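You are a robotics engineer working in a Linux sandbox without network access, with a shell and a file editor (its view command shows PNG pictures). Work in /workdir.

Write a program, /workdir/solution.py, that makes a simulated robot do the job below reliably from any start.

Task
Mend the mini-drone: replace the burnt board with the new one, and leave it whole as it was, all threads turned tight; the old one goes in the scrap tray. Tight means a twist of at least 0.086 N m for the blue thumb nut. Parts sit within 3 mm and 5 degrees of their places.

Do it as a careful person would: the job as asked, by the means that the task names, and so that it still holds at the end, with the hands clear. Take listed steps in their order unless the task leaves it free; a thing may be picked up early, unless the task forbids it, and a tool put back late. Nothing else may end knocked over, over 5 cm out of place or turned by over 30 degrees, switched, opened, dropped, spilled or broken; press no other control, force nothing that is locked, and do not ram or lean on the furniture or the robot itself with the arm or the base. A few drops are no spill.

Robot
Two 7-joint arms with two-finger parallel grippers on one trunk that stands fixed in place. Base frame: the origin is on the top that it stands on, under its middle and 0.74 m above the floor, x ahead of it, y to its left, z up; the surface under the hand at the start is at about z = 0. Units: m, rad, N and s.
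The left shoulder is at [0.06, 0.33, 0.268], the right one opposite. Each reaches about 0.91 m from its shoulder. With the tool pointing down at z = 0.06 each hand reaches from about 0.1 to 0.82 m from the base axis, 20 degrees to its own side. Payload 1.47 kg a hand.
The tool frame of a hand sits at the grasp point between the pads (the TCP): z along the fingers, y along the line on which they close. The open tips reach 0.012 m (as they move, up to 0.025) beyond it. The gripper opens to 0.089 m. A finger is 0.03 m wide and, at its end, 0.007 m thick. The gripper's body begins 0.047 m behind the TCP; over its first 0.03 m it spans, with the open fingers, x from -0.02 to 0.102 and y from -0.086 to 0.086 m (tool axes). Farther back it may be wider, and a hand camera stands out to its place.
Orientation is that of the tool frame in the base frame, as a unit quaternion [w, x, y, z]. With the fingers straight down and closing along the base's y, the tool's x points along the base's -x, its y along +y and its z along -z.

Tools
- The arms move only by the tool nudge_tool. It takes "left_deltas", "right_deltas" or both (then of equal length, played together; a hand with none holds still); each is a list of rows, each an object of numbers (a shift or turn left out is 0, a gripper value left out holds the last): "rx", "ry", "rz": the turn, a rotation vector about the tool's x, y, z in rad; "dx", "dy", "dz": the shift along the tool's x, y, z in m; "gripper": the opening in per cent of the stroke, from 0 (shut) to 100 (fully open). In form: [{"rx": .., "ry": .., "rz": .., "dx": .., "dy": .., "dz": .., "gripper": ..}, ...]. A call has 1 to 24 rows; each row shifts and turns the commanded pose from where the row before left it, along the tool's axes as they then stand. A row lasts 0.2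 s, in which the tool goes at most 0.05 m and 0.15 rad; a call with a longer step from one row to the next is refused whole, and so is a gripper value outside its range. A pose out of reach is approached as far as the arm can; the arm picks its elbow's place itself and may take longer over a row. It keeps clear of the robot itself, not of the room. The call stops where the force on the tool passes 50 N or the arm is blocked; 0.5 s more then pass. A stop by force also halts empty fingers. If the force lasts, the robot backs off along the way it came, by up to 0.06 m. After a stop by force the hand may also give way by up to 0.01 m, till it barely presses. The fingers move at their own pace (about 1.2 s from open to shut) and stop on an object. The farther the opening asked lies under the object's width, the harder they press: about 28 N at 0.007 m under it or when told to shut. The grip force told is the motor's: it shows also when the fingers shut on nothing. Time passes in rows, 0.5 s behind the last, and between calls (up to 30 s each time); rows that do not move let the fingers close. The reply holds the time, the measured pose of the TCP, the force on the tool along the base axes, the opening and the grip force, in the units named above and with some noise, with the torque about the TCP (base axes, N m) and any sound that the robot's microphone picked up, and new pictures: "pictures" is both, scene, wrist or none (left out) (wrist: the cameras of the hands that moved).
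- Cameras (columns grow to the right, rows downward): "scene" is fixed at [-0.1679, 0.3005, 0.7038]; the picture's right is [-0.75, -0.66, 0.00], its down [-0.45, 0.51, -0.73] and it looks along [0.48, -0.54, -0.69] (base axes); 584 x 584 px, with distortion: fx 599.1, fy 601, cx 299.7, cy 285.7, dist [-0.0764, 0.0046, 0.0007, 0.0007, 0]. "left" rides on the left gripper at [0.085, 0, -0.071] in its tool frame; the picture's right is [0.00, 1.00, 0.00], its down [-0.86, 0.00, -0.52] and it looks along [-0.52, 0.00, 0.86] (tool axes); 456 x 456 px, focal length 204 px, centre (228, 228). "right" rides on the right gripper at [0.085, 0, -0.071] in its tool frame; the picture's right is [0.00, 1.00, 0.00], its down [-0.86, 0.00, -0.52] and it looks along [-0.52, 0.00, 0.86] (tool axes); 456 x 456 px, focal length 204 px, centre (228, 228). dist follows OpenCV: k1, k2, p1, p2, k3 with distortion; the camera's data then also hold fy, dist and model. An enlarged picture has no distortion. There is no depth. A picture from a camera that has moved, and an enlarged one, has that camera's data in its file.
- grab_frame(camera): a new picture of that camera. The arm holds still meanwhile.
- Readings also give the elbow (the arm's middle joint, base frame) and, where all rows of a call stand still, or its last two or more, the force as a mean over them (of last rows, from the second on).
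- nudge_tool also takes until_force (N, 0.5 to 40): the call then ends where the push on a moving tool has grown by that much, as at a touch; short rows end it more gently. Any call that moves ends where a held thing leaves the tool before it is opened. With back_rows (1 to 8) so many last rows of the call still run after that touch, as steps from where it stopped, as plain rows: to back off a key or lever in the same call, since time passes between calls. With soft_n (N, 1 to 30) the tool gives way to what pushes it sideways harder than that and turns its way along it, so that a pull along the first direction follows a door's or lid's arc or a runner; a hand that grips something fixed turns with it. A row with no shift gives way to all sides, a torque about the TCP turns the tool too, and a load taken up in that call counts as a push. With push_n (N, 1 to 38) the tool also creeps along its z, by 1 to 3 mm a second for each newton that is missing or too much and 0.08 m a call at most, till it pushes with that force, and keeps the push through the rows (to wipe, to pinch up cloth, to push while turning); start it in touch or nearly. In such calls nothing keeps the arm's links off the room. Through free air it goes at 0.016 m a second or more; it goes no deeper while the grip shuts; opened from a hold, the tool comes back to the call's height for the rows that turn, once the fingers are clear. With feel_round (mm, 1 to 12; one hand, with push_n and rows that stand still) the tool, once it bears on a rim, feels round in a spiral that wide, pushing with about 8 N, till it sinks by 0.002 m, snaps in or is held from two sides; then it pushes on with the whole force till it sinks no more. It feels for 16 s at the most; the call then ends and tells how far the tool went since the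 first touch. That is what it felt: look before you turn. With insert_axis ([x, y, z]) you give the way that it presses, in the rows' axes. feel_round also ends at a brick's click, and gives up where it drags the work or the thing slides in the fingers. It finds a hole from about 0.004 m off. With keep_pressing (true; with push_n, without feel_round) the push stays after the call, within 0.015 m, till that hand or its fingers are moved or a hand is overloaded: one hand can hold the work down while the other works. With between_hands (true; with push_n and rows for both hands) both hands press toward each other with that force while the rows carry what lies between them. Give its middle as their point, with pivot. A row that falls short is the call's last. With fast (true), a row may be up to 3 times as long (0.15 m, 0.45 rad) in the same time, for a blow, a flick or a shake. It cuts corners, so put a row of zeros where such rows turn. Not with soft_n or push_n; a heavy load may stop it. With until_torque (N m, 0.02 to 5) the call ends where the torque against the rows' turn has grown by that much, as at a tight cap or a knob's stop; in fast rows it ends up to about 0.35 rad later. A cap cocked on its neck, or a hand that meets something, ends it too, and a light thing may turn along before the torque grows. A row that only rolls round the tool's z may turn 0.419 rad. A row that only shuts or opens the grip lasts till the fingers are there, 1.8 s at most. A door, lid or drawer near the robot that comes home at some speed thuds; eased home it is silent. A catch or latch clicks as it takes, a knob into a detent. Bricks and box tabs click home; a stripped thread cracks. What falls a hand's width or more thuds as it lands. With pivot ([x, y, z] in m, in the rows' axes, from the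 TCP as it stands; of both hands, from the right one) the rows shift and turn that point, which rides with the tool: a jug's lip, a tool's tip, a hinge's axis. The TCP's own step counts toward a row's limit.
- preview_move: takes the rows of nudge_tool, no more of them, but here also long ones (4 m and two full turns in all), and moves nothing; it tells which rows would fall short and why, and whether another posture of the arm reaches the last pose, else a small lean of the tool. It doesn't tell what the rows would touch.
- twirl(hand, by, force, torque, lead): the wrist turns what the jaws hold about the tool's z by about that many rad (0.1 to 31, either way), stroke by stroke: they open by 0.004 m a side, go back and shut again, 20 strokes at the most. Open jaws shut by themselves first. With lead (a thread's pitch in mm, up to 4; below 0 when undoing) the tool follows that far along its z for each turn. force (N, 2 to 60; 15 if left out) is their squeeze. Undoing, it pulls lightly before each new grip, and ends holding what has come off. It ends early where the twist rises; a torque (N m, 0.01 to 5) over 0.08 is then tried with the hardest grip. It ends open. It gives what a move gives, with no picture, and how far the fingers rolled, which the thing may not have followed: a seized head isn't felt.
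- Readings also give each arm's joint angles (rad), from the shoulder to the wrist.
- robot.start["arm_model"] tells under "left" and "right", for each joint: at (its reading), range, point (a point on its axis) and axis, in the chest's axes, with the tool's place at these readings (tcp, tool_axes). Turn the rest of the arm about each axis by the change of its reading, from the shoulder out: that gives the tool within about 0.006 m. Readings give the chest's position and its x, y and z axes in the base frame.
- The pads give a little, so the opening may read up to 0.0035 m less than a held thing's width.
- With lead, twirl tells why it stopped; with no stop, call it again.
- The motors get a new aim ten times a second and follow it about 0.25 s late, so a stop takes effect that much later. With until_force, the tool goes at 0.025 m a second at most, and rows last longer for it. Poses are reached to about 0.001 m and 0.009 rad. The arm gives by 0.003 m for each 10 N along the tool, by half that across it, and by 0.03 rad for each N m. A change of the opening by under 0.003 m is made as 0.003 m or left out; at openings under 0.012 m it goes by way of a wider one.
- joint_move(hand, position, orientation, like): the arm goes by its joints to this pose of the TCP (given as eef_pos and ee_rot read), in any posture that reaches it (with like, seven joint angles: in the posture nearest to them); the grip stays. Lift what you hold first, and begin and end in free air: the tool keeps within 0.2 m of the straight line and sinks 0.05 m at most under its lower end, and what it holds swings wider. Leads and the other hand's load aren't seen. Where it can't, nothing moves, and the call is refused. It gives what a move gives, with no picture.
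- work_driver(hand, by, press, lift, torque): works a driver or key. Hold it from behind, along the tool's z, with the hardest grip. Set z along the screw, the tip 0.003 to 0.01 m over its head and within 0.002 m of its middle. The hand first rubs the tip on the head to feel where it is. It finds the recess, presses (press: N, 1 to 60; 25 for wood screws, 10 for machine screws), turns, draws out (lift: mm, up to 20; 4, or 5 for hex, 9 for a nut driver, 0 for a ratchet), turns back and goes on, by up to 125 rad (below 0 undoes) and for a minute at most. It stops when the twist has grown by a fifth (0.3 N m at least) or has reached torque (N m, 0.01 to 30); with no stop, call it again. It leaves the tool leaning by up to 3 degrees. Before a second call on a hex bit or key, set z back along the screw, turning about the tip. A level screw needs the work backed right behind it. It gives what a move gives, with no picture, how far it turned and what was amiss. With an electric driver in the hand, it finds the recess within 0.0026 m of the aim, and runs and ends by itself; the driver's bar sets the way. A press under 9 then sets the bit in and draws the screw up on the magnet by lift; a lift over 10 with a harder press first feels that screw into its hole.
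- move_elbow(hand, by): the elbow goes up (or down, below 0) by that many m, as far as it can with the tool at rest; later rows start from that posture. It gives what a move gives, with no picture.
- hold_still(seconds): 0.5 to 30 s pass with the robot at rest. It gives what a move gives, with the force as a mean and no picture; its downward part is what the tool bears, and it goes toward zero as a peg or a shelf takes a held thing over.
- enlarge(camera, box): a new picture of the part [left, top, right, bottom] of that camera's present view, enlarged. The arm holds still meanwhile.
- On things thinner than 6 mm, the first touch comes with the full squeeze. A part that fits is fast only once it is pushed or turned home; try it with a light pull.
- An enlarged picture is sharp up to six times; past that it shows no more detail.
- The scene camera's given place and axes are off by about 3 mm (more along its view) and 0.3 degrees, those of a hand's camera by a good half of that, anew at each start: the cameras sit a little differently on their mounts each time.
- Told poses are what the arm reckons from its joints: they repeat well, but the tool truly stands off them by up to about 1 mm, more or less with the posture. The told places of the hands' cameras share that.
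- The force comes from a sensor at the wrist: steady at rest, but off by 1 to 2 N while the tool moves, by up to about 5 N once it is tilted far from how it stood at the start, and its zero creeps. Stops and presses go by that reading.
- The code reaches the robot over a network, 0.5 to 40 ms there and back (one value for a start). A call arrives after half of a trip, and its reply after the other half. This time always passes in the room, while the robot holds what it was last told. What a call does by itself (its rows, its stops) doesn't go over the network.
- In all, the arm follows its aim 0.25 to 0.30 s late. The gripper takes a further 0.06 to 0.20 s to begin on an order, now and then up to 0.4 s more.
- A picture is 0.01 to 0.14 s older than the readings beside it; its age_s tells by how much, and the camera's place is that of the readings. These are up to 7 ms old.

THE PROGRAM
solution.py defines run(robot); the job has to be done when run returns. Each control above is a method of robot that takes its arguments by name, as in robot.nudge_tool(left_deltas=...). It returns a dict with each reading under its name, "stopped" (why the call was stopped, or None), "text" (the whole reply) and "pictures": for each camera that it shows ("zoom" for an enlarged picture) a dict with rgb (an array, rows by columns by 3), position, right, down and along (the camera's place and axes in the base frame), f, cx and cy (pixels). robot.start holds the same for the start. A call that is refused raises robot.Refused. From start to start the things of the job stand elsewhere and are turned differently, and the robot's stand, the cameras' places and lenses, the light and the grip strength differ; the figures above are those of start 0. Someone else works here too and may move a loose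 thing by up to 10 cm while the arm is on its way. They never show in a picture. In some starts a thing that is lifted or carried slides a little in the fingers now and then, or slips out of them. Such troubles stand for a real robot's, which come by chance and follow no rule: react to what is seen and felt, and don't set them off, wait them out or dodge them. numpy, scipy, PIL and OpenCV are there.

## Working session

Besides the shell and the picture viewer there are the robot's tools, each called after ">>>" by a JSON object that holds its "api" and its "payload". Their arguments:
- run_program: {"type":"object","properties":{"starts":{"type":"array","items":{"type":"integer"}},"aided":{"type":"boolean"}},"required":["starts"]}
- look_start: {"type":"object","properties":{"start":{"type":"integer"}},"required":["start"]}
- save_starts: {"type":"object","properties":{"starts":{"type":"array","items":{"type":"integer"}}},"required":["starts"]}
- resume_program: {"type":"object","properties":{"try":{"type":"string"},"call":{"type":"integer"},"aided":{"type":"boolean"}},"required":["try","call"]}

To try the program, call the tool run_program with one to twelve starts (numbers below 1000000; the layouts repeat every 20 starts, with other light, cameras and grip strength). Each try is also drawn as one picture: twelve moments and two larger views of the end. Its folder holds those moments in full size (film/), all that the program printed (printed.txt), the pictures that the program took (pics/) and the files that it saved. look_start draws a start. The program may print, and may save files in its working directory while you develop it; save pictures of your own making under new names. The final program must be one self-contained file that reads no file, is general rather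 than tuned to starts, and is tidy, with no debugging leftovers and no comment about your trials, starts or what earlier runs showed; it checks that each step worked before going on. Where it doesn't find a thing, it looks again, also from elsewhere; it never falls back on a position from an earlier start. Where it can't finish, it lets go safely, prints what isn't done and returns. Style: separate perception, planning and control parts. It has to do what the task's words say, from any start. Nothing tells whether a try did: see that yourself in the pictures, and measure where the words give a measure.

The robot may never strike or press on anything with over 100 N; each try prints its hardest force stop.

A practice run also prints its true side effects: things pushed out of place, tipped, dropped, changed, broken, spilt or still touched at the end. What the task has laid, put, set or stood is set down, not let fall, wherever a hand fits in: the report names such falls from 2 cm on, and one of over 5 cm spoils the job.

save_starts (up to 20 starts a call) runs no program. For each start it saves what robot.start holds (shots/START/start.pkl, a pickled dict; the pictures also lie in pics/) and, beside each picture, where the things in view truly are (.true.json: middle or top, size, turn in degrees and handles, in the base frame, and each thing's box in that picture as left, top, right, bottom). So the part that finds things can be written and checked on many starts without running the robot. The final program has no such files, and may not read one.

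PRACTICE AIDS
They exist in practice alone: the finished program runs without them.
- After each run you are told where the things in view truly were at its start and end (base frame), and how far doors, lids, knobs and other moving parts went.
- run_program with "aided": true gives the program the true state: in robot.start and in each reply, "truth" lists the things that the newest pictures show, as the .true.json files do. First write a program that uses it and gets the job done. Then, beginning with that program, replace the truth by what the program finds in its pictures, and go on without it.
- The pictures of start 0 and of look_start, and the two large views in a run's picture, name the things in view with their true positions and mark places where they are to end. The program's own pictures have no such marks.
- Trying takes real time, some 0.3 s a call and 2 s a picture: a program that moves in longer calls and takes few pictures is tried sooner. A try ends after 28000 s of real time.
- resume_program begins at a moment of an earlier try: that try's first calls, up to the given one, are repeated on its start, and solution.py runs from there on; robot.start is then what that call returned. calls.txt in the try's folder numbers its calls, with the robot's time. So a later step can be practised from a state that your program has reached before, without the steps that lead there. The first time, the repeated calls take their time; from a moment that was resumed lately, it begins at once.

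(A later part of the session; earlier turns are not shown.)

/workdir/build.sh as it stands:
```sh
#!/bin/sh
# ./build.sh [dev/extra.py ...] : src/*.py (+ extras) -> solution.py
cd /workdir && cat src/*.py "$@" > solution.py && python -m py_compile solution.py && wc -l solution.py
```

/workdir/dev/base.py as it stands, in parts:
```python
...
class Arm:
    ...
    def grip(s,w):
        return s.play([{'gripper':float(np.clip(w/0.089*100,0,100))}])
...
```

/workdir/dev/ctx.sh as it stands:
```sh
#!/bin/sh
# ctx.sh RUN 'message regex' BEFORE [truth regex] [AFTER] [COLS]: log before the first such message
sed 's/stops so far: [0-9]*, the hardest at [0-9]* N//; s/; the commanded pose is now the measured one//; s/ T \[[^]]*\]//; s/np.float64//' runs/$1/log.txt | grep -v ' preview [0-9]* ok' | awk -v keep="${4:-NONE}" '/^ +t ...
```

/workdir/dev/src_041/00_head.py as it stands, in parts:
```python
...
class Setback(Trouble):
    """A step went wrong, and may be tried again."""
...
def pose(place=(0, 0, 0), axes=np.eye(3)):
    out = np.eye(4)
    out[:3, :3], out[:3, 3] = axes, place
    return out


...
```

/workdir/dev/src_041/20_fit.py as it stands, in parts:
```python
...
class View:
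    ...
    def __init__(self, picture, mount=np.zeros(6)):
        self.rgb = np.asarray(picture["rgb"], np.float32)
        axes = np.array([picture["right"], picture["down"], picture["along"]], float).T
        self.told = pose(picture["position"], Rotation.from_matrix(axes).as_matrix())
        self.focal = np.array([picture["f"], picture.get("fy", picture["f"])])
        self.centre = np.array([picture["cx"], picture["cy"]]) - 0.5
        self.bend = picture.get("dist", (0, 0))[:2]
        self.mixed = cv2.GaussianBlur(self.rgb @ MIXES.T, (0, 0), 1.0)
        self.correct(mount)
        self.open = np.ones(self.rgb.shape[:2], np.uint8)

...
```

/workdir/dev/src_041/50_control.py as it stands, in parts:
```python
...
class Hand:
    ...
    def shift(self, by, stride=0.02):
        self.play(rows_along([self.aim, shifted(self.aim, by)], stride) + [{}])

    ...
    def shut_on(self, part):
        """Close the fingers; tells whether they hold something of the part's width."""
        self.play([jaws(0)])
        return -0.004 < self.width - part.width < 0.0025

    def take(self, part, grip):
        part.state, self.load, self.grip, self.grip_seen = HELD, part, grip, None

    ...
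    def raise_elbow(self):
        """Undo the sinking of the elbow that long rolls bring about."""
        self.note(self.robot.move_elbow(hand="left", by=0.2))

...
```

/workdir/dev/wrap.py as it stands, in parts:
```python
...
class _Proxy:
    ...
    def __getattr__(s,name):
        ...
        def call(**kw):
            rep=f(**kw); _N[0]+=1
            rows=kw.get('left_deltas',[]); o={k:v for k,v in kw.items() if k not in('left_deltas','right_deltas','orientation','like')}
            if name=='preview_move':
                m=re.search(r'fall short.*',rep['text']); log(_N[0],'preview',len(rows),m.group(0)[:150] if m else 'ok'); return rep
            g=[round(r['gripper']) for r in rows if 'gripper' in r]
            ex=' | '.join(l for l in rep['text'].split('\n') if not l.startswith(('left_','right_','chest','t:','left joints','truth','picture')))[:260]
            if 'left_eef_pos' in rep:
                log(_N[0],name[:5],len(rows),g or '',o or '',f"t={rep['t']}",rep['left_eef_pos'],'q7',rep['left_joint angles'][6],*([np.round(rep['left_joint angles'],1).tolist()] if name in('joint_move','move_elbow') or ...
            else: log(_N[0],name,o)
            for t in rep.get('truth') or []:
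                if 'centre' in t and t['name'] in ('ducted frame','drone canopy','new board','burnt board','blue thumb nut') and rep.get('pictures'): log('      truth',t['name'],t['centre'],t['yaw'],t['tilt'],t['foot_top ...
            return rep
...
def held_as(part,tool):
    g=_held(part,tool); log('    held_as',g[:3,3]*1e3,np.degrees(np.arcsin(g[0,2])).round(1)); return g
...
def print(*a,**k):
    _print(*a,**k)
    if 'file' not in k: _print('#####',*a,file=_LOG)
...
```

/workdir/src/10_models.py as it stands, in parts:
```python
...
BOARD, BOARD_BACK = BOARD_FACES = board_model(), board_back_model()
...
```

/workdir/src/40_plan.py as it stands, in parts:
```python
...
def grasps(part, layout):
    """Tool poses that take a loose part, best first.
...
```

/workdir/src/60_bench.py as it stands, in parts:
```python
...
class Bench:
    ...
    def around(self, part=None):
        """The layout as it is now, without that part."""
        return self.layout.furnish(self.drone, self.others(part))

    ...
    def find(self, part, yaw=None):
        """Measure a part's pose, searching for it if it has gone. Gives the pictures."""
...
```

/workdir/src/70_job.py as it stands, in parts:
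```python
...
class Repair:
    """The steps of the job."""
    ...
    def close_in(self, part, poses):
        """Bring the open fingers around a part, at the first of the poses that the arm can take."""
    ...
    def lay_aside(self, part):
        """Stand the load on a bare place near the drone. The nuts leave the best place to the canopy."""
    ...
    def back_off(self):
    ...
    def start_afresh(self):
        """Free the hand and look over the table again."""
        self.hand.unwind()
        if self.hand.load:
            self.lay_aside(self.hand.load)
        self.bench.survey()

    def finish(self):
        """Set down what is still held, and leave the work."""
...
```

```bash
cd /workdir; cat > dev/x12.py <<'E'

def run(robot):
    rng=np.random.default_rng(int(abs(robot.start['pictures']['scene']['position'][0])*1e7))
    robot=_Proxy(robot); repair=Repair(robot); hand,bench=repair.hand,repair.bench
    def attempt(name,action,*parts,most=3):
        for k in range(most):
            try:
                if k: repair.back_off()
                hand.raise_elbow()
                if k and k%2==0: repair.start_afresh()
                action(*parts); print('done',name,_N[0]); return True
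            except (Trouble,robot.Refused) as t: print(name,t,_N[0])
        return False
    def truth(name):
        r=robot.grab_frame(camera='left')
        return [(np.round(np.array(t['centre'])*1e3).tolist(),t['yaw'],t['tilt']) for t in r['truth'] if t['name']==name]
    def flip(part):
        bench.find(part); burnt=part.burnt
        part.face,part.burnt=BOARD_BACK,False; poses=grasps(part,bench.around(part)); part.face,part.burnt=BOARD,burnt
        repair.close_in(part,poses); grip=held_as(part,hand.pose)
        if not hand.shut_on(part): raise Setback('missed')
        hand.take(part,grip); hand.shift(-0.04*hand.pose[:3,2],stride=0.008)
        part.face=BOARD_BACK; repair.lay_aside(part)
    attempt('look',repair.look_over)
    part=bench.new_board
    la=repair.lay_aside
    def lay(p):
        f=p.face is BOARD_BACK; g=np.degrees(np.arcsin(hand.grip[0,2])).round(); la(p); print('  laid','tipped' if f else '',g,truth(p.name),_N[0])
    repair.lay_aside=lay
    attempt('take',repair.take_square,part); attempt('lay',lay,part)
    for trial in range(2):
        if not attempt('flip',flip,part): break
        if not attempt('recover',repair.take_square,part): break
        print('HELD',truth('new board')); attempt('lay',lay,part)
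    repair.finish()
E
./build.sh dev/wrap.py dev/x12.py
```

```text
2022 solution.py
```

>>> {"api": "run_program", "payload": {"starts": [0,2,5,13], "aided": true}}

```text
start 0: the program ran to its end; ended at 242 s after 159 calls; force stops 0; side effects: none; picture: runs/041_start0/film.png
truly, at the start (base frame, m): ducted frame middle [0.204, -0.113, 0.03], turned -78.0 degrees; new board middle [0.353, -0.087, 0.005], turned 112.0 degrees; drone canopy middle [0.205, -0.113, 0.043], turned -78.0 degrees; blue thumb nut middle [0.174, -0.119, 0.059], turned -78.0 degrees; blue thumb nut middle [0.235, -0.106, 0.059], turned -78.0 degrees; burnt board middle [0.205, -0.113, 0.038], turned -78.0 degrees; scrap tray top [0.23, -0.3, 0.004], turned -93.0 degrees; scrap tray middle [0.23, -0.3, 0.011], turned -93.0 degrees; mini-drone leaflet middle [0.525, -0.149, 0.133], turned -94.0 degrees; lithium cell middle [0.381, 0.193, 0.041], turned -90.0 degrees; lithium cell middle [0.329, 0.193, 0.041], turned -90.0 degrees; lithium cell middle [0.381, 0.245, 0.041], turned -90.0 degrees; spares pad middle [0.23, 0.06, 0.004], turned -86.0 degrees; lithium cell middle [0.329, 0.245, 0.041], turned -90.0 degrees; cell stand middle [0.355, 0.245, 0.009], turned -90.0 degrees; lithium cell middle [0.381, 0.297, 0.041], turned -90.0 degrees
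truly, at the end (base frame, m): ducted frame middle [0.203, -0.114, 0.03], turned -78.0 degrees; new board middle [0.325, -0.217, 0.005], turned -160.0 degrees; drone canopy middle [0.204, -0.114, 0.043], turned -78.0 degrees; blue thumb nut middle [0.174, -0.12, 0.059], turned -78.0 degrees; blue thumb nut middle [0.234, -0.108, 0.059], turned -78.0 degrees; burnt board middle [0.204, -0.114, 0.038], turned -78.0 degrees; scrap tray top [0.23, -0.3, 0.004], turned -93.0 degrees; scrap tray middle [0.23, -0.3, 0.011], turned -93.0 degrees; mini-drone leaflet middle [0.525, -0.149, 0.133], turned -94.0 degrees; spares pad middle [0.23, 0.06, 0.004], turned -86.0 degrees
done look 19
done take 41
  laid  0.0 [([325.0, -217.0, 5.0], -159.0, 0)] 51
done lay 51
  laid tipped -0.0 [([331.0, 115.0, 5.0], -39.0, 0)] 75
done flip 75
done recover 92
HELD [([330.0, 115.0, 45.0], -39.0, 0)]
  laid  0.0 [([325.0, -218.0, 5.0], 20.0, 0)] 103
done lay 103
  laid tipped -0.0 [([330.0, 114.0, 5.0], 140.0, 0)] 127
done flip 127
done recover 144
HELD [([330.0, 114.0, 45.0], 140.0, 0)]
  laid  0.0 [([325.0, -217.0, 5.0], -160.0, 0)] 155
done lay 155

start 2: the program ran to its end; ended at 1030 s after 261 calls; force stops 0; side effects: none; picture: runs/041_start2/film.png
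truly, at the start (base frame, m): ducted frame middle [0.352, -0.105, 0.03], turned -82.0 degrees; new board middle [0.176, -0.166, 0.005], turned 26.0 degrees; drone canopy middle [0.353, -0.105, 0.043], turned -82.0 degrees; blue thumb nut middle [0.322, -0.109, 0.059], turned -82.0 degrees; blue thumb nut middle [0.384, -0.1, 0.059], turned -82.0 degrees; burnt board middle [0.353, -0.105, 0.038], turned -82.0 degrees; scrap tray top [0.23, -0.3, 0.004], turned -93.0 degrees; mini-drone leaflet middle [0.569, -0.115, 0.133], turned -90.0 degrees; lithium cell middle [0.381, 0.193, 0.041], turned -90.0 degrees; lithium cell middle [0.329, 0.193, 0.041], turned -90.0 degrees; lithium cell middle [0.381, 0.245, 0.041], turned -90.0 degrees; lithium cell middle [0.329, 0.245, 0.041], turned -90.0 degrees; cell stand middle [0.355, 0.245, 0.009], turned -90.0 degrees; spares pad middle [0.23, 0.06, 0.004], turned -86.0 degrees; lithium cell middle [0.381, 0.297, 0.041], turned -90.0 degrees; lithium cell middle [0.329, 0.297, 0.041], turned -90.0 degrees
truly, at the end (base frame, m): ducted frame middle [0.352, -0.105, 0.03], turned -82.0 degrees; new board middle [0.222, -0.164, 0.017], turned 86.0 degrees; drone canopy middle [0.353, -0.105, 0.043], turned -82.0 degrees; blue thumb nut middle [0.322, -0.109, 0.059], turned -82.0 degrees; blue thumb nut middle [0.384, -0.1, 0.059], turned -82.0 degrees; burnt board middle [0.353, -0.105, 0.038], turned -82.0 degrees; scrap tray top [0.23, -0.3, 0.004], turned -93.0 degrees; spares pad middle [0.23, 0.06, 0.004], turned -86.0 degrees; scrap tray middle [0.23, -0.3, 0.011], turned -93.0 degrees; mini-drone leaflet middle [0.569, -0.115, 0.133], turned -90.0 degrees; lithium cell middle [0.329, 0.193, 0.041], turned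 -90.0 degrees; cell stand middle [0.355, 0.245, 0.009], turned -90.0 degrees; small parts board middle [0.215, 0.245, 0.01], turned -90.0 degrees
done look 19
done take 40
  laid  -0.0 [([190.0, -91.0, 5.0], 26.0, 0)] 50
done lay 50
  laid tipped -34.0 [([222.0, -164.0, 17.0], 86.0, 90)] 78
done flip 78
recover the new board isn't in view 136
recover the new board isn't in view 194
recover the new board isn't in view 258

start 5: the program ran to its end; ended at 229 s after 155 calls; force stops 0; side effects: none; picture: runs/041_start5/film.png
truly, at the start (base frame, m): ducted frame middle [0.211, -0.162, 0.03], turned -98.0 degrees; new board middle [0.458, -0.169, 0.005], turned -76.0 degrees; drone canopy middle [0.212, -0.162, 0.043], turned -98.0 degrees; blue thumb nut middle [0.181, -0.158, 0.059], turned -98.0 degrees; blue thumb nut middle [0.243, -0.166, 0.059], turned -98.0 degrees; burnt board middle [0.212, -0.162, 0.038], turned -98.0 degrees; scrap tray top [0.28, -0.35, 0.004], turned -93.0 degrees; scrap tray middle [0.28, -0.35, 0.011], turned -93.0 degrees; mini-drone leaflet middle [0.61, -0.151, 0.133], turned -89.0 degrees; lithium cell middle [0.431, 0.143, 0.041], turned -90.0 degrees; lithium cell middle [0.379, 0.143, 0.041], turned -90.0 degrees; lithium cell middle [0.431, 0.195, 0.041], turned -90.0 degrees; spares pad middle [0.28, 0.01, 0.004], turned -86.0 degrees; lithium cell middle [0.379, 0.195, 0.041], turned -90.0 degrees; cell stand middle [0.405, 0.195, 0.009], turned -90.0 degrees; lithium cell middle [0.431, 0.247, 0.041], turned -90.0 degrees
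truly, at the end (base frame, m): ducted frame middle [0.211, -0.162, 0.03], turned -98.0 degrees; new board middle [0.178, -0.008, 0.005], turned 14.0 degrees; drone canopy middle [0.212, -0.162, 0.043], turned -98.0 degrees; blue thumb nut middle [0.181, -0.158, 0.059], turned -98.0 degrees; blue thumb nut middle [0.243, -0.166, 0.059], turned -98.0 degrees; burnt board middle [0.212, -0.162, 0.038], turned -98.0 degrees; scrap tray top [0.28, -0.35, 0.004], turned -93.0 degrees; spares pad middle [0.28, 0.01, 0.004], turned -86.0 degrees; brass thumb nut middle [0.237, 0.16, 0.012], turned 90.0 degrees; red socket cap middle [0.293, 0.16, 0.014], turned -90.0 degrees; lithium cell middle [0.379, 0.143, 0.041], turned -90.0 degrees; small parts board middle [0.265, 0.195, 0.01], turned -90.0 degrees; brass thumb nut middle [0.237, 0.23, 0.012], turned 90.0 degrees; purple fuse middle [0.293, 0.23, 0.024], turned -90.0 degrees; lithium cell middle [0.379, 0.195, 0.041], turned -90.0 degrees; lithium cell middle [0.431, 0.143, 0.041], turned -90.0 degrees
done look 19
done take 41
  laid  -0.0 [([179.0, -7.0, 5.0], 14.0, 0)] 51
done lay 51
  laid tipped 0.0 [([366.0, -212.0, 5.0], -16.0, 0)] 74
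done flip 74
done recover 90
HELD [([366.0, -212.0, 44.0], -16.0, 0)]
  laid  -0.0 [([178.0, -7.0, 5.0], 14.0, 0)] 101
done lay 101
  laid tipped 0.0 [([366.0, -211.0, 5.0], -16.0, 0)] 124
done flip 124
done recover 140
HELD [([366.0, -211.0, 45.0], -16.0, 0)]
  laid  -0.0 [([178.0, -8.0, 5.0], 14.0, 0)] 151
done lay 151

start 13: the program ran to its end; ended at 164 s after 151 calls; force stops 0; side effects: none; picture: runs/041_start13/film.png
truly, at the start (base frame, m): ducted frame middle [0.19, -0.119, 0.03], turned -78.0 degrees; new board middle [0.272, 0.136, 0.013], turned 5.0 degrees; drone canopy middle [0.191, -0.119, 0.043], turned -78.0 degrees; blue thumb nut middle [0.16, -0.126, 0.059], turned -78.0 degrees; blue thumb nut middle [0.221, -0.113, 0.059], turned -78.0 degrees; burnt board middle [0.191, -0.119, 0.038], turned -78.0 degrees; scrap tray top [0.23, -0.3, 0.004], turned -93.0 degrees; scrap tray middle [0.23, -0.3, 0.011], turned -93.0 degrees; mini-drone leaflet middle [0.459, -0.155, 0.133], turned -88.0 degrees; lithium cell middle [0.381, 0.193, 0.041], turned -90.0 degrees; lithium cell middle [0.329, 0.193, 0.041], turned -90.0 degrees; spares pad middle [0.264, 0.091, 0.004], turned -71.0 degrees; lithium cell middle [0.381, 0.245, 0.041], turned -90.0 degrees; lithium cell middle [0.329, 0.245, 0.041], turned -90.0 degrees; cell stand middle [0.355, 0.245, 0.009], turned -90.0 degrees; lithium cell middle [0.381, 0.297, 0.041], turned -90.0 degrees
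truly, at the end (base frame, m): ducted frame middle [0.181, -0.131, 0.03], turned -77.0 degrees; new board middle [0.322, -0.01, 0.005], turned 68.0 degrees; drone canopy middle [0.182, -0.131, 0.043], turned -77.0 degrees; blue thumb nut middle [0.152, -0.138, 0.059], turned -77.0 degrees; blue thumb nut middle [0.212, -0.124, 0.059], turned -77.0 degrees; burnt board middle [0.182, -0.131, 0.038], turned -77.0 degrees; scrap tray top [0.23, -0.3, 0.004], turned -93.0 degrees; mini-drone leaflet middle [0.459, -0.155, 0.133], turned -88.0 degrees; spares pad middle [0.264, 0.091, 0.004], turned -71.0 degrees; lithium cell middle [0.329, 0.193, 0.041], turned -90.0 degrees; lithium cell middle [0.381, 0.193, 0.041], turned -90.0 degrees; scrap tray middle [0.23, -0.3, 0.011], turned -93.0 degrees; red socket cap middle [0.243, 0.21, 0.014], turned -90.0 degrees; lithium cell middle [0.329, 0.245, 0.041], turned -90.0 degrees; lithium cell middle [0.381, 0.245, 0.041], turned -90.0 degrees; brass thumb nut middle [0.187, 0.21, 0.012], turned 90.0 degrees
done look 19
done take 40
  laid  0.0 [([305.0, -17.0, 5.0], -55.0, 0)] 50
done lay 50
flip there is no room for the new board 125
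flip the new board isn't in view 130
  laid tipped 0.0 [([322.0, -10.0, 5.0], 68.0, 0)] 143
flip the arm didn't get through: out of reach 148
```

```bash
cd /workdir; dev/ctx.sh 041_start13 'there is no room' 200 NONE 0 200 | grep -v "fit \|enlarge\|check_grip" | awk '/done lay/{p=1} p' | sed 's/E \[[^]]*\] //' | cut -c1-190 | head -75
```

```text
##### done lay 50
51 move_ 0  {'hand': 'left', 'by': 0.2} t=82.0 [0.3041, -0.0174, 0.0662] q7 -1.555 [0.8, 0.1, 0.1, 2.4, -0.0, 0.6, -1.6] w 0.0464 F [0.0, 0.3, -0.3] left hand out of reach, ap
53 nudge 9   t=84.3 [0.3542, 0.017, 0.1146] q7 -1.709 w 0.0464 F [0.31, 0.18, 0.25] 
    go [0.1, -0.4, 0.1, 0.0, -0.1, 0.0]
55 nudge 7   t=86.3 [0.3052, -0.0171, 0.1147] q7 -1.569 w 0.0464 F [-0.15, -0.19, -0.05] 
    go [0.2, -0.0, 0.2, 0.1, -0.0, 0.0]
58 nudge 6   t=89.2 [0.3048, -0.0174, 0.0815] q7 -1.553 w 0.0464 F [0.16, -0.35, -0.21] 
    go [-0.4, -0.1, 0.1, -0.1, -0.0, 0.0]
59 hold_ 0  {'seconds': 0.5} t=90.3 [0.3049, -0.0174, 0.0815] q7 -1.553 w 0.0464 F [-0.07, -0.14, 0.1] 
    weight -0.4
61 nudge 7   t=92.3 [0.3057, -0.0173, 0.0378] q7 -1.536 w 0.0464 F [0.18, -0.18, 0.11] 
    go [0.4, -0.2, 0.2, 0.1, -0.1, 0.1]
62 nudge 8  {'until_force': 3.0} t=94.4 [0.3055, -0.0172, 0.0265] q7 -1.527 w 0.0464 F [0.4, 0.1, -0.3] 
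    held_as [-0.0407 -0.     26.501 ] 0.2
63 nudge 1 [0]  t=95.6 [0.3055, -0.0172, 0.0266] q7 -1.527 w 0.0344 F [0.46, 0.14, 0.03] 
64 nudge 6   t=97.3 [0.3057, -0.0171, 0.0662] q7 -1.553 w 0.0344 F [-0.2, -0.2, -0.1] 
65 preview 10 fall short: row 8, 9, 10 (row 8: the arm would meet the other arm; short by 0.007 m and 0.524 rad; another posture of the arm reaches the last pose)
66 preview 10 fall short: row 8, 9, 10 (row 8: the arm would meet the other arm; short by 0.002 m and 0.105 rad; another posture of the arm reaches the last pose)
67 preview 10 fall short: row 7, 8, 9, 10 (row 7: the arm would meet the other arm; short by 0.001 m and 0.052 rad; another posture of the arm reaches the last pose
68 preview 10 fall short: row 8, 9 (row 8: the arm would meet the other arm; short by 0.001 m and 0.052 rad; another posture of the arm reaches the last pose)
69 preview 9 fall short: row 8 (row 8: the arm would meet the robot's body; short by 0.026 m and 0.0 rad; another posture of the arm reaches the last pose)
70 preview 10 fall short: row 8, 9 (row 8: the arm would meet the other arm; short by 0.001 m and 0.07 rad; another posture of the arm reaches the last pose)
72 nudge 24   t=103.4 [0.2984, -0.0189, 0.1347] q7 -2.021 w 0.0344 F [0.0, -0.3, 1.0] 
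73 nudge 9   t=107.1 [0.2976, -0.0187, 0.0718] q7 -0.408 w 0.0344 F [0.38, -0.3, 0.83] 
    go [0.3, 0.5, -0.2, 0.1, 0.1, -0.1]
75 nudge 7  {'until_force': 6} t=109.5 [0.2973, -0.0196, 0.0422] q7 -0.262 [-0.1, -1.7, 2.2, 2.5, 2.4, 0.3, -0.3] w 0.0344 F [0.1, 0.0, 0.8] 
76 nudge 5   t=111.0 [0.2972, -0.0195, 0.0396] q7 -0.26 w 0.0344 F [0.24, 0.11, 0.94] 
    go [-0.1, -0.3, 0.6, -0.0, -0.1, 0.1]
77 nudge 12  {'until_force': 3.0} t=113.1 [0.2971, -0.0196, 0.0354] q7 -0.044 w 0.0344 F [0.4, -0.3, 1.4] stopped in row 6 (left hand): the force on the tool changed by as much as was asked;
    lower 8.4
78 nudge 3   t=114.2 [0.2971, -0.0188, 0.0751] q7 -0.143 w 0.0344 F [0.6, 0.0, 0.8] 
79 preview 6 fall short: row 2, 3, 4, 5, 6 (row 2: the arm would meet the robot's body; short by 0.12 m and 0.175 rad; another posture of the arm reaches the last 
80 preview 6 fall short: row 3, 4, 5, 6 (row 3: the arm would meet the robot's body; short by 0.012 m and 0.698 rad; another posture of the arm reaches the last po
81 preview 6 fall short: row 2, 3, 4, 5, 6 (row 2: the arm would meet the robot's body; short by 0.115 m and 0.175 rad; another posture of the arm reaches the last
82 preview 4 fall short: row 3, 4 (row 3: the arm would meet the robot's body; short by 0.027 m and 0.0 rad; another posture of the arm reaches the last pose)
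83 preview 4 fall short: row 3, 4 (row 3: the arm would meet the robot's body; short by 0.056 m and 0.0 rad; another posture of the arm reaches the last pose)
84 preview 6 fall short: row 2, 3, 4, 5, 6 (row 2: the arm would meet the robot's body; short by 0.098 m and 0.0 rad; another posture of the arm reaches the last p
85 preview 4 fall short: row 2, 3, 4 (row 2: the arm would meet the robot's body; short by 0.053 m and 0.192 rad; another posture of the arm reaches the last pose)
86 preview 4 fall short: row 2, 3, 4 (row 2: the arm would meet the robot's body; short by 0.07 m and 0.209 rad; another posture of the arm reaches the last pose)
87 preview 6 fall short: row 3, 4, 5, 6 (row 3: the arm would meet the robot's body; short by 0.012 m and 0.698 rad; another posture of the arm reaches the last po
88 preview 4 fall short: row 3, 4 (row 3: the arm would meet the robot's body; short by 0.03 m and 0.0 rad; another posture of the arm reaches the last pose)
89 preview 4 fall short: row 2, 3, 4 (row 2: the arm would meet the robot's body; short by 0.077 m and 0.227 rad; another posture of the arm reaches the last pose)
90 preview 4 fall short: row 2, 3, 4 (row 2: the arm would meet the robot's body; short by 0.039 m and 0.157 rad; another posture of the arm reaches the last pose)
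91 preview 6 fall short: row 3, 4, 5, 6 (row 3: the arm would meet the robot's body; short by 0.012 m and 0.698 rad; another posture of the arm reaches the last po
92 preview 4 fall short: row 3, 4 (row 3: the arm would meet the robot's body; short by 0.027 m and 0.0 rad; another posture of the arm reaches the last pose)
93 preview 4 fall short: row 3, 4 (row 3: the arm would meet the robot's body; short by 0.056 m and 0.0 rad; another posture of the arm reaches the last pose)
94 preview 4 fall short: row 2, 3, 4 (row 2: the arm would meet the robot's body; short by 0.053 m and 0.192 rad; another posture of the arm reaches the last pose)
95 preview 4 fall short: row 2, 3, 4 (row 2: the arm would meet the robot's body; short by 0.07 m and 0.209 rad; another posture of the arm reaches the last pose)
96 preview 6 fall short: row 3, 4, 5, 6 (row 3: the arm would meet the robot's body; short by 0.012 m and 0.698 rad; another posture of the arm reaches the last po
97 preview 4 fall short: row 3, 4 (row 3: the arm would meet the robot's body; short by 0.03 m and 0.0 rad; another posture of the arm reaches the last pose)
98 preview 4 fall short: row 2, 3, 4 (row 2: the arm would meet the robot's body; short by 0.077 m and 0.227 rad; another posture of the arm reaches the last pose)
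99 preview 4 fall short: row 2, 3, 4 (row 2: the arm would meet the robot's body; short by 0.039 m and 0.157 rad; another posture of the arm reaches the last pose)
100 preview 4 fall short: row 2, 3, 4 (row 2: the arm would meet the robot's body; short by 0.077 m and 0.227 rad; no clear posture reaches the last pose from here;
101 preview 4 fall short: row 2, 3, 4 (row 2: the arm would meet the robot's body; short by 0.061 m and 0.209 rad; another posture of the arm reaches the last pose)
102 preview 4 fall short: row 4 (row 4: the arm would meet the robot's body; short by 0.055 m and 0.0 rad; another posture of the arm reaches the last pose)
103 preview 4 fall short: row 3, 4 (row 3: the arm would meet the robot's body; short by 0.027 m and 0.0 rad; another posture of the arm reaches the last pose)
104 preview 4 fall short: row 3, 4 (row 3: the arm would meet the robot's body; short by 0.056 m and 0.0 rad; another posture of the arm reaches the last pose)
105 preview 4 fall short: row 2, 3, 4 (row 2: the arm would meet the robot's body; short by 0.053 m and 0.192 rad; another posture of the arm reaches the last pose)
106 preview 4 fall short: row 2, 3, 4 (row 2: the arm would meet the robot's body; short by 0.07 m and 0.209 rad; another posture of the arm reaches the last pose)
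107 preview 4 fall short: row 3, 4 (row 3: the arm would meet the robot's body; short by 0.03 m and 0.0 rad; another posture of the arm reaches the last pose)
108 preview 4 fall short: row 2, 3, 4 (row 2: the arm would meet the robot's body; short by 0.077 m and 0.227 rad; another posture of the arm reaches the last pose)
109 preview 4 fall short: row 2, 3, 4 (row 2: the arm would meet the robot's body; short by 0.039 m and 0.157 rad; another posture of the arm reaches the last pose)
110 preview 4 fall short: row 2, 3, 4 (row 2: the arm would meet the robot's body; short by 0.077 m and 0.227 rad; no clear posture reaches the last pose from here;
111 preview 4 fall short: row 2, 3, 4 (row 2: the arm would meet the robot's body; short by 0.061 m and 0.209 rad; another posture of the arm reaches the last pose)
112 preview 4 fall short: row 4 (row 4: the arm would meet the robot's body; short by 0.055 m and 0.0 rad; another posture of the arm reaches the last pose)
113 preview 4 fall short: row 2, 3, 4 (row 2: the arm would meet the robot's body; short by 0.045 m and 0.175 rad; another posture of the arm reaches the last pose)
114 preview 4 fall short: row 2, 3, 4 (row 2: the arm would meet the robot's body; short by 0.085 m and 0.244 rad; another posture of the arm reaches the last pose)
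115 preview 4 fall short: row 2, 3, 4 (row 2: the arm would meet the robot's body; short by 0.053 m and 0.192 rad; another posture of the arm reaches the last pose)
116 preview 4 fall short: row 2, 3, 4 (row 2: the arm would meet the robot's body; short by 0.07 m and 0.209 rad; another posture of the arm reaches the last pose)
117 preview 4 fall short: row 2, 3, 4 (row 2: the arm would meet the robot's body; short by 0.077 m and 0.227 rad; another posture of the arm reaches the last pose)
118 preview 4 fall short: row 2, 3, 4 (row 2: the arm would meet the robot's body; short by 0.039 m and 0.157 rad; another posture of the arm reaches the last pose)
119 preview 4 fall short: row 2, 3, 4 (row 2: the arm would meet the robot's body; short by 0.077 m and 0.227 rad; no clear posture reaches the last pose from here;
120 preview 4 fall short: row 2, 3, 4 (row 2: the arm would meet the robot's body; short by 0.061 m and 0.209 rad; another posture of the arm reaches the last pose)
121 preview 4 fall short: row 2, 3, 4 (row 2: the arm would meet the robot's body; short by 0.045 m and 0.175 rad; another posture of the arm reaches the last pose)
122 preview 4 fall short: row 2, 3, 4 (row 2: the arm would meet the robot's body; short by 0.085 m and 0.244 rad; another posture of the arm reaches the last pose)
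```

View /workdir/runs/041_start13/film.png

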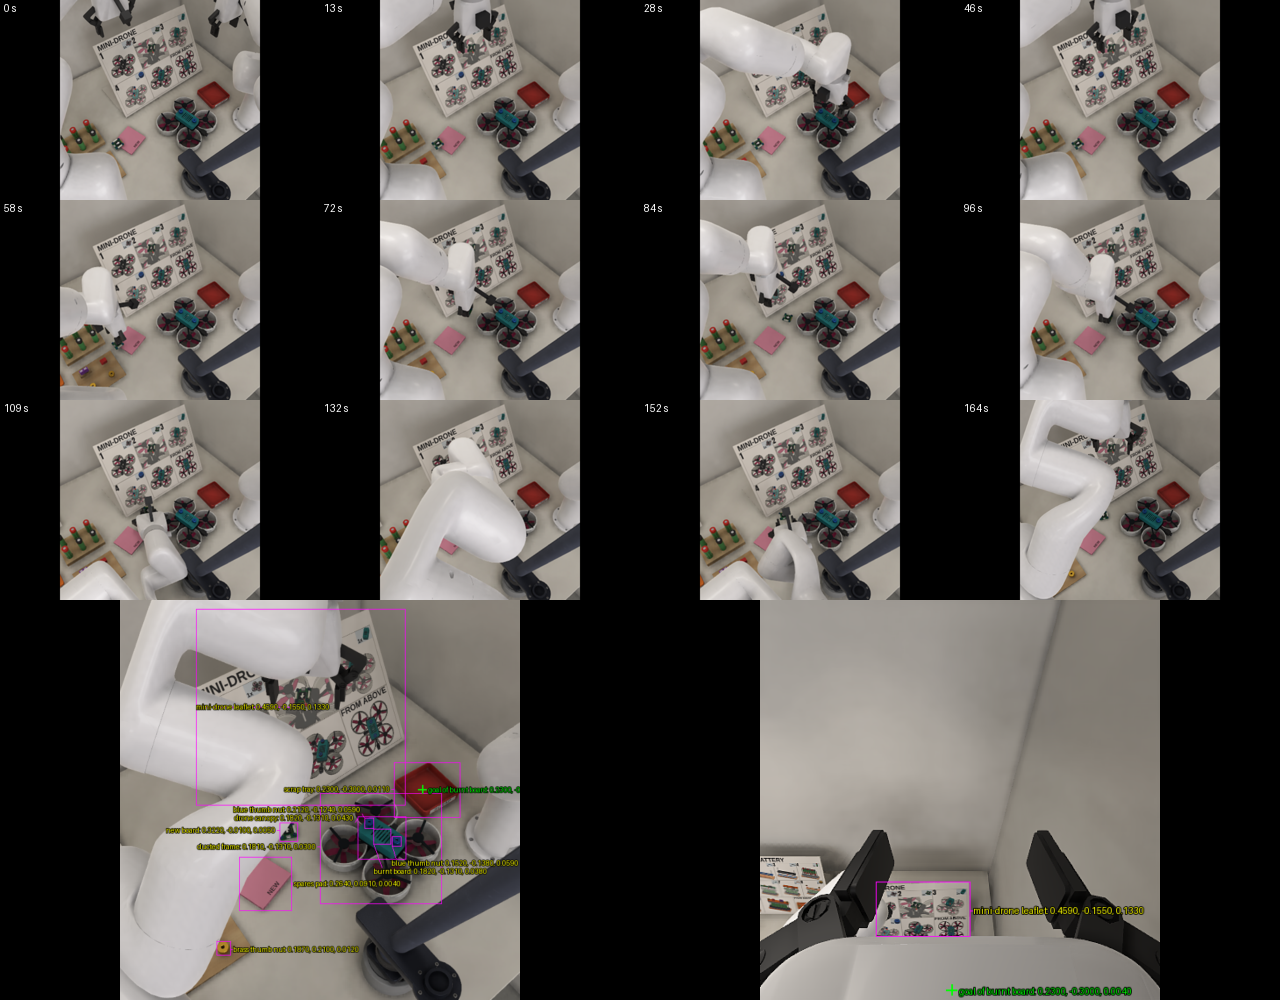

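```bash
cd /workdir && ls src dev | head -120 && wc -l src/*.py && diff -r dev/src_041 src | head -300
```

```text
dev:
60_job_old.txt
audit.py
base.py
cases.pkl
ctx.sh
d1.py
d10.py
d11.py
d12.py
d13.py
d14.py
d15.py
d16.py
d17.py
d18.py
d19.py
d2.py
d20.py
d21.py
d22.py
d23.py
d3.py
d4.py
d5.py
d6.py
d7.py
d8.py
d9.py
e1.py
e2.py
e3.py
e4.py
e5.py
e6.py
e7.py
ed.py
hold.py
kin.py
lg.sh
lg2.sh
lib.py
maps.py
sheet.py
src_026
src_039
src_041
sub.py
t1.py
tl.sh
tt.py
v.py
v2.py
wrap.py
x1.py
x10.py
x11.py
x12.py
x2.py
x3.py
x4.py
x5.py
x6.py
x7.py
x8.py
x9.py

src:
00_head.py
10_models.py
20_fit.py
30_table.py
40_plan.py
50_control.py
60_bench.py
70_job.py
  107 src/00_head.py
  267 src/10_models.py
  143 src/20_fit.py
  269 src/30_table.py
  337 src/40_plan.py
  268 src/50_control.py
  209 src/60_bench.py
  331 src/70_job.py
 1931 total
diff -r dev/src_041/10_models.py src/10_models.py
143a144,158
> def board_face(socket_start, socket_foot):
>     """What both faces of a board have: two white sockets and four blue grommets."""
>     face = Model("board", (34, 34, 9))
>     face.paint(rounded(17, 17, 3.5), (25, 70, 45))
>     for side in (1, -1):
>         socket = rectangle(-8.82, 8.82, *sorted((side * socket_start, side * 17.28)))
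>         face.paint(socket, (185, 180, 165))
>         face.wall(socket, socket_foot, 8.7, LIGHT)
>         for end in (1, -1):
>             face.paint(disc(end * 12.75, side * 12.75, 3), (25, 55, 95))
>             face.edge(disc(end * 12.75, side * 12.75, 3, 16), 8.8, BLUE, facing=-1)
>             face.edge(disc(end * 12.75, side * 12.75, 1.42, 10), 8.8, BLUE, hole=True)
>     return face
> 
> 
145,146c160
<     board = Model("board", (34, 34, 9))
<     board.paint(rounded(17, 17, 3.5), (25, 70, 45))
---
>     board = board_face(12.8, 4.8)
153,160d166
<     for side in (1, -1):
<         socket = rectangle(-8.82, 8.82, *sorted((side * 12.8, side * 17.28)))
<         board.paint(socket, (185, 180, 165))
<         board.wall(socket, 4.8, 8.7, LIGHT)
<         for end in (1, -1):
<             board.paint(disc(end * 12.75, side * 12.75, 3), (25, 55, 95))
<             board.edge(disc(end * 12.75, side * 12.75, 3, 16), 8.8, BLUE, facing=-1)
<             board.edge(disc(end * 12.75, side * 12.75, 1.42, 10), 8.8, BLUE, hole=True)
165a172,181
> def board_back_model():
>     """A board that lies on its face."""
>     back = board_face(12.15, 8.6)
>     chip = rectangle(-8.75, 8.75, -8.75, 8.75)
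>     back.paint(chip, (30, 30, 36))
>     back.edge(chip, 8.5, TEAL, hole=True, facing=1)
>     back.edge(chip, 6.2, TEAL, hole=True, facing=-1)
>     return back
> 
> 
210c226,227
< BOARD, TRAY, PLATE, DRONE = board_model(), tray_model(), plate_model(), drone_model()
---
> TRAY, PLATE, DRONE = tray_model(), plate_model(), drone_model()
> BOARD, BOARD_BACK = BOARD_FACES = board_model(), board_back_model()
230a248
>         self.face = model                   # the side of it that is uppermost
240a259,263
> 
>     @property
>     def faces(self):
>         """The sides that may be uppermost."""
>         return BOARD_FACES if self.model is BOARD and self.state == ASTRAY else (self.face,)
diff -r dev/src_041/30_table.py src/30_table.py
126c126
<     elif model is BOARD:
---
>     elif model in BOARD_FACES:
137c137
< def leaning_boards(view, centre):
---
> def leaning_boards(view, face, centre):
142c142
<         found += [(score, slope @ frame) for score, frame in sightings(patch((0, 0), 0.05), view.seen_from(slope), BOARD, 0.0)]
---
>         found += [(score, slope @ frame) for score, frame in sightings(patch((0, 0), 0.05), view.seen_from(slope), face, 0.0)]
188,189c188,189
< def scorched_area(view, board):
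<     """Square metres of brown burn marks on a board."""
---
> def scorched(view, board):
>     """Whether a board has brown burn marks."""
193c193
<     return cv2.morphologyEx(brown.astype(np.uint8), cv2.MORPH_OPEN, grid.brush(1.2 * MM)).sum() * grid.grain ** 2
---
>     return cv2.morphologyEx(brown.astype(np.uint8), cv2.MORPH_OPEN, grid.brush(1.2 * MM)).sum() * grid.grain ** 2 > 2e-5
227a228,231
> def face_seen(views, part, frame):
>     return max(part.faces, key=lambda face: support(views, face, frame))
> 
> 
233c237
<     model, planes = part.model, [guess[2, 3]]
---
>     planes = [guess[2, 3]]
237c241,242
<     for centre in (on_plane(views[0], guess, z)[:3, 3] for z in planes if views):
---
>     for model, z in itertools.product(part.faces, planes if views else ()):
>         centre = on_plane(views[0], guess, z)[:3, 3]
239c244
<         seen = agreed([sightings(patch(centre, reach), view, model, centre[2]) for view in views[:2]], gap=0.003)
---
>         seen = agreed([sightings(patch(centre, reach), view, model, z) for view in views[:2]], gap=0.003)
241c246
<         leaning = leaning_boards(views[0], centre) if model is BOARD and grounds is not None else ()
---
>         leaning = leaning_boards(views[0], model, centre) if model in BOARD_FACES and grounds is not None else ()
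250c255
<             if share > best[1] and (part.burnt is None or part.burnt == (scorched_area(views[0], frame) > 2e-5)):
---
>             if share > best[1] and face_seen(views, part, frame) is model and (model is not BOARD or part.burnt == scorched(views[0], frame)):
diff -r dev/src_041/40_plan.py src/40_plan.py
180,181c180,184
<     """The table's pose in the tool frame when the load stands on it; a toppled nut is tipped up as far as it can be."""
<     if part.model is not NUT or grip[2, 2] < -0.8:
---
>     """The table's pose in the tool frame when the load stands on it.
> 
>     A toppled nut, or a board that is face down, is tipped as far as it can be, so that it falls the right way up.
>     """
>     if part.face is not BOARD_BACK and (part.model is not NUT or grip[2, 2] < -0.8):
183c186,187
<     axes = (FINGERS_DOWN @ turn([0, min(np.arccos(-grip[2, 2]), MOST_PITCH), 0])).T
---
>     pitch = min(np.arccos(-grip[2, 2]), MOST_PITCH) if part.model is NUT else MOST_PITCH
>     axes = (FINGERS_DOWN @ turn([0, pitch, 0])).T
286c290,293
<     """Tool poses that take a loose part, best first. Where there is little room it is taken off its middle."""
---
>     """Tool poses that take a loose part, best first.
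> 
>     Where there is little room it is taken off its middle. A board that has to be turned over is taken camera down.
>     """
291c298,300
<     stances = [(0, pitch) for pitch in (0, 0.3, -0.3, 0.5, -0.5)] + [(along, 0) for along in offsets]
---
>     stances = [(2 * abs(pitch), 0, pitch) for pitch in (0, 0.3, -0.3, 0.5, -0.5)] + [(70 * abs(along), along, 0) for along in offsets]
>     if part.face is BOARD_BACK and not part.burnt:
>         stances.append((-3, -0.009, -0.6))
293c302
<     for quarter, follow, (along, pitch) in itertools.product(part.quarters, (1, 0.5, 0) if tilt_of(frame) else (1,), stances):
---
>     for quarter, follow, (cost, along, pitch) in itertools.product(part.quarters, (1, 0.5, 0) if tilt_of(frame) else (1,), stances):
296c305
<         cost = 1.5 * (part.model is BOARD and quarter % 2) + 2 * abs(pitch) + 70 * abs(along) + 0.3 * (1 - follow)
---
>         cost += 1.5 * (part.model is BOARD and quarter % 2) + 0.3 * (1 - follow)
diff -r dev/src_041/60_bench.py src/60_bench.py
115a116
>                 part.face = face_seen(views, part, frame)
170c171
<         frame, share = fit([view], part.model, part.pose, AT_HEIGHT * [1, 1, 1, 1, 1, 1e-3 if part.model is NUT else 1])
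---
>         frame, share = fit([view], part.face, part.pose, AT_HEIGHT * [1, 1, 1, 1, 1, 1e-3 if part.model is NUT else 1])
178c179
<         hand, model = self.hand, self.hand.load.model
---
>         hand, model = self.hand, self.hand.load.face
diff -r dev/src_041/70_job.py src/70_job.py
116c116
<                 self.let_go(ASIDE)
---
>                 self.let_go(ASTRAY if part.face is BOARD_BACK else ASIDE)
155,156c155,156
<             seen = self.bench.check_grip() < np.inf
<             if seen and hand.grip[2, 2] < -0.94 and abs(hand.grip[1, 1]) > 0.99 and abs(hand.grip[0, 3]) < 0.018:
---
>             face_up = part.face is part.model and self.bench.check_grip() < np.inf
>             if face_up and hand.grip[2, 2] < -0.94 and abs(hand.grip[1, 1]) > 0.99 and abs(hand.grip[0, 3]) < 0.018:
```

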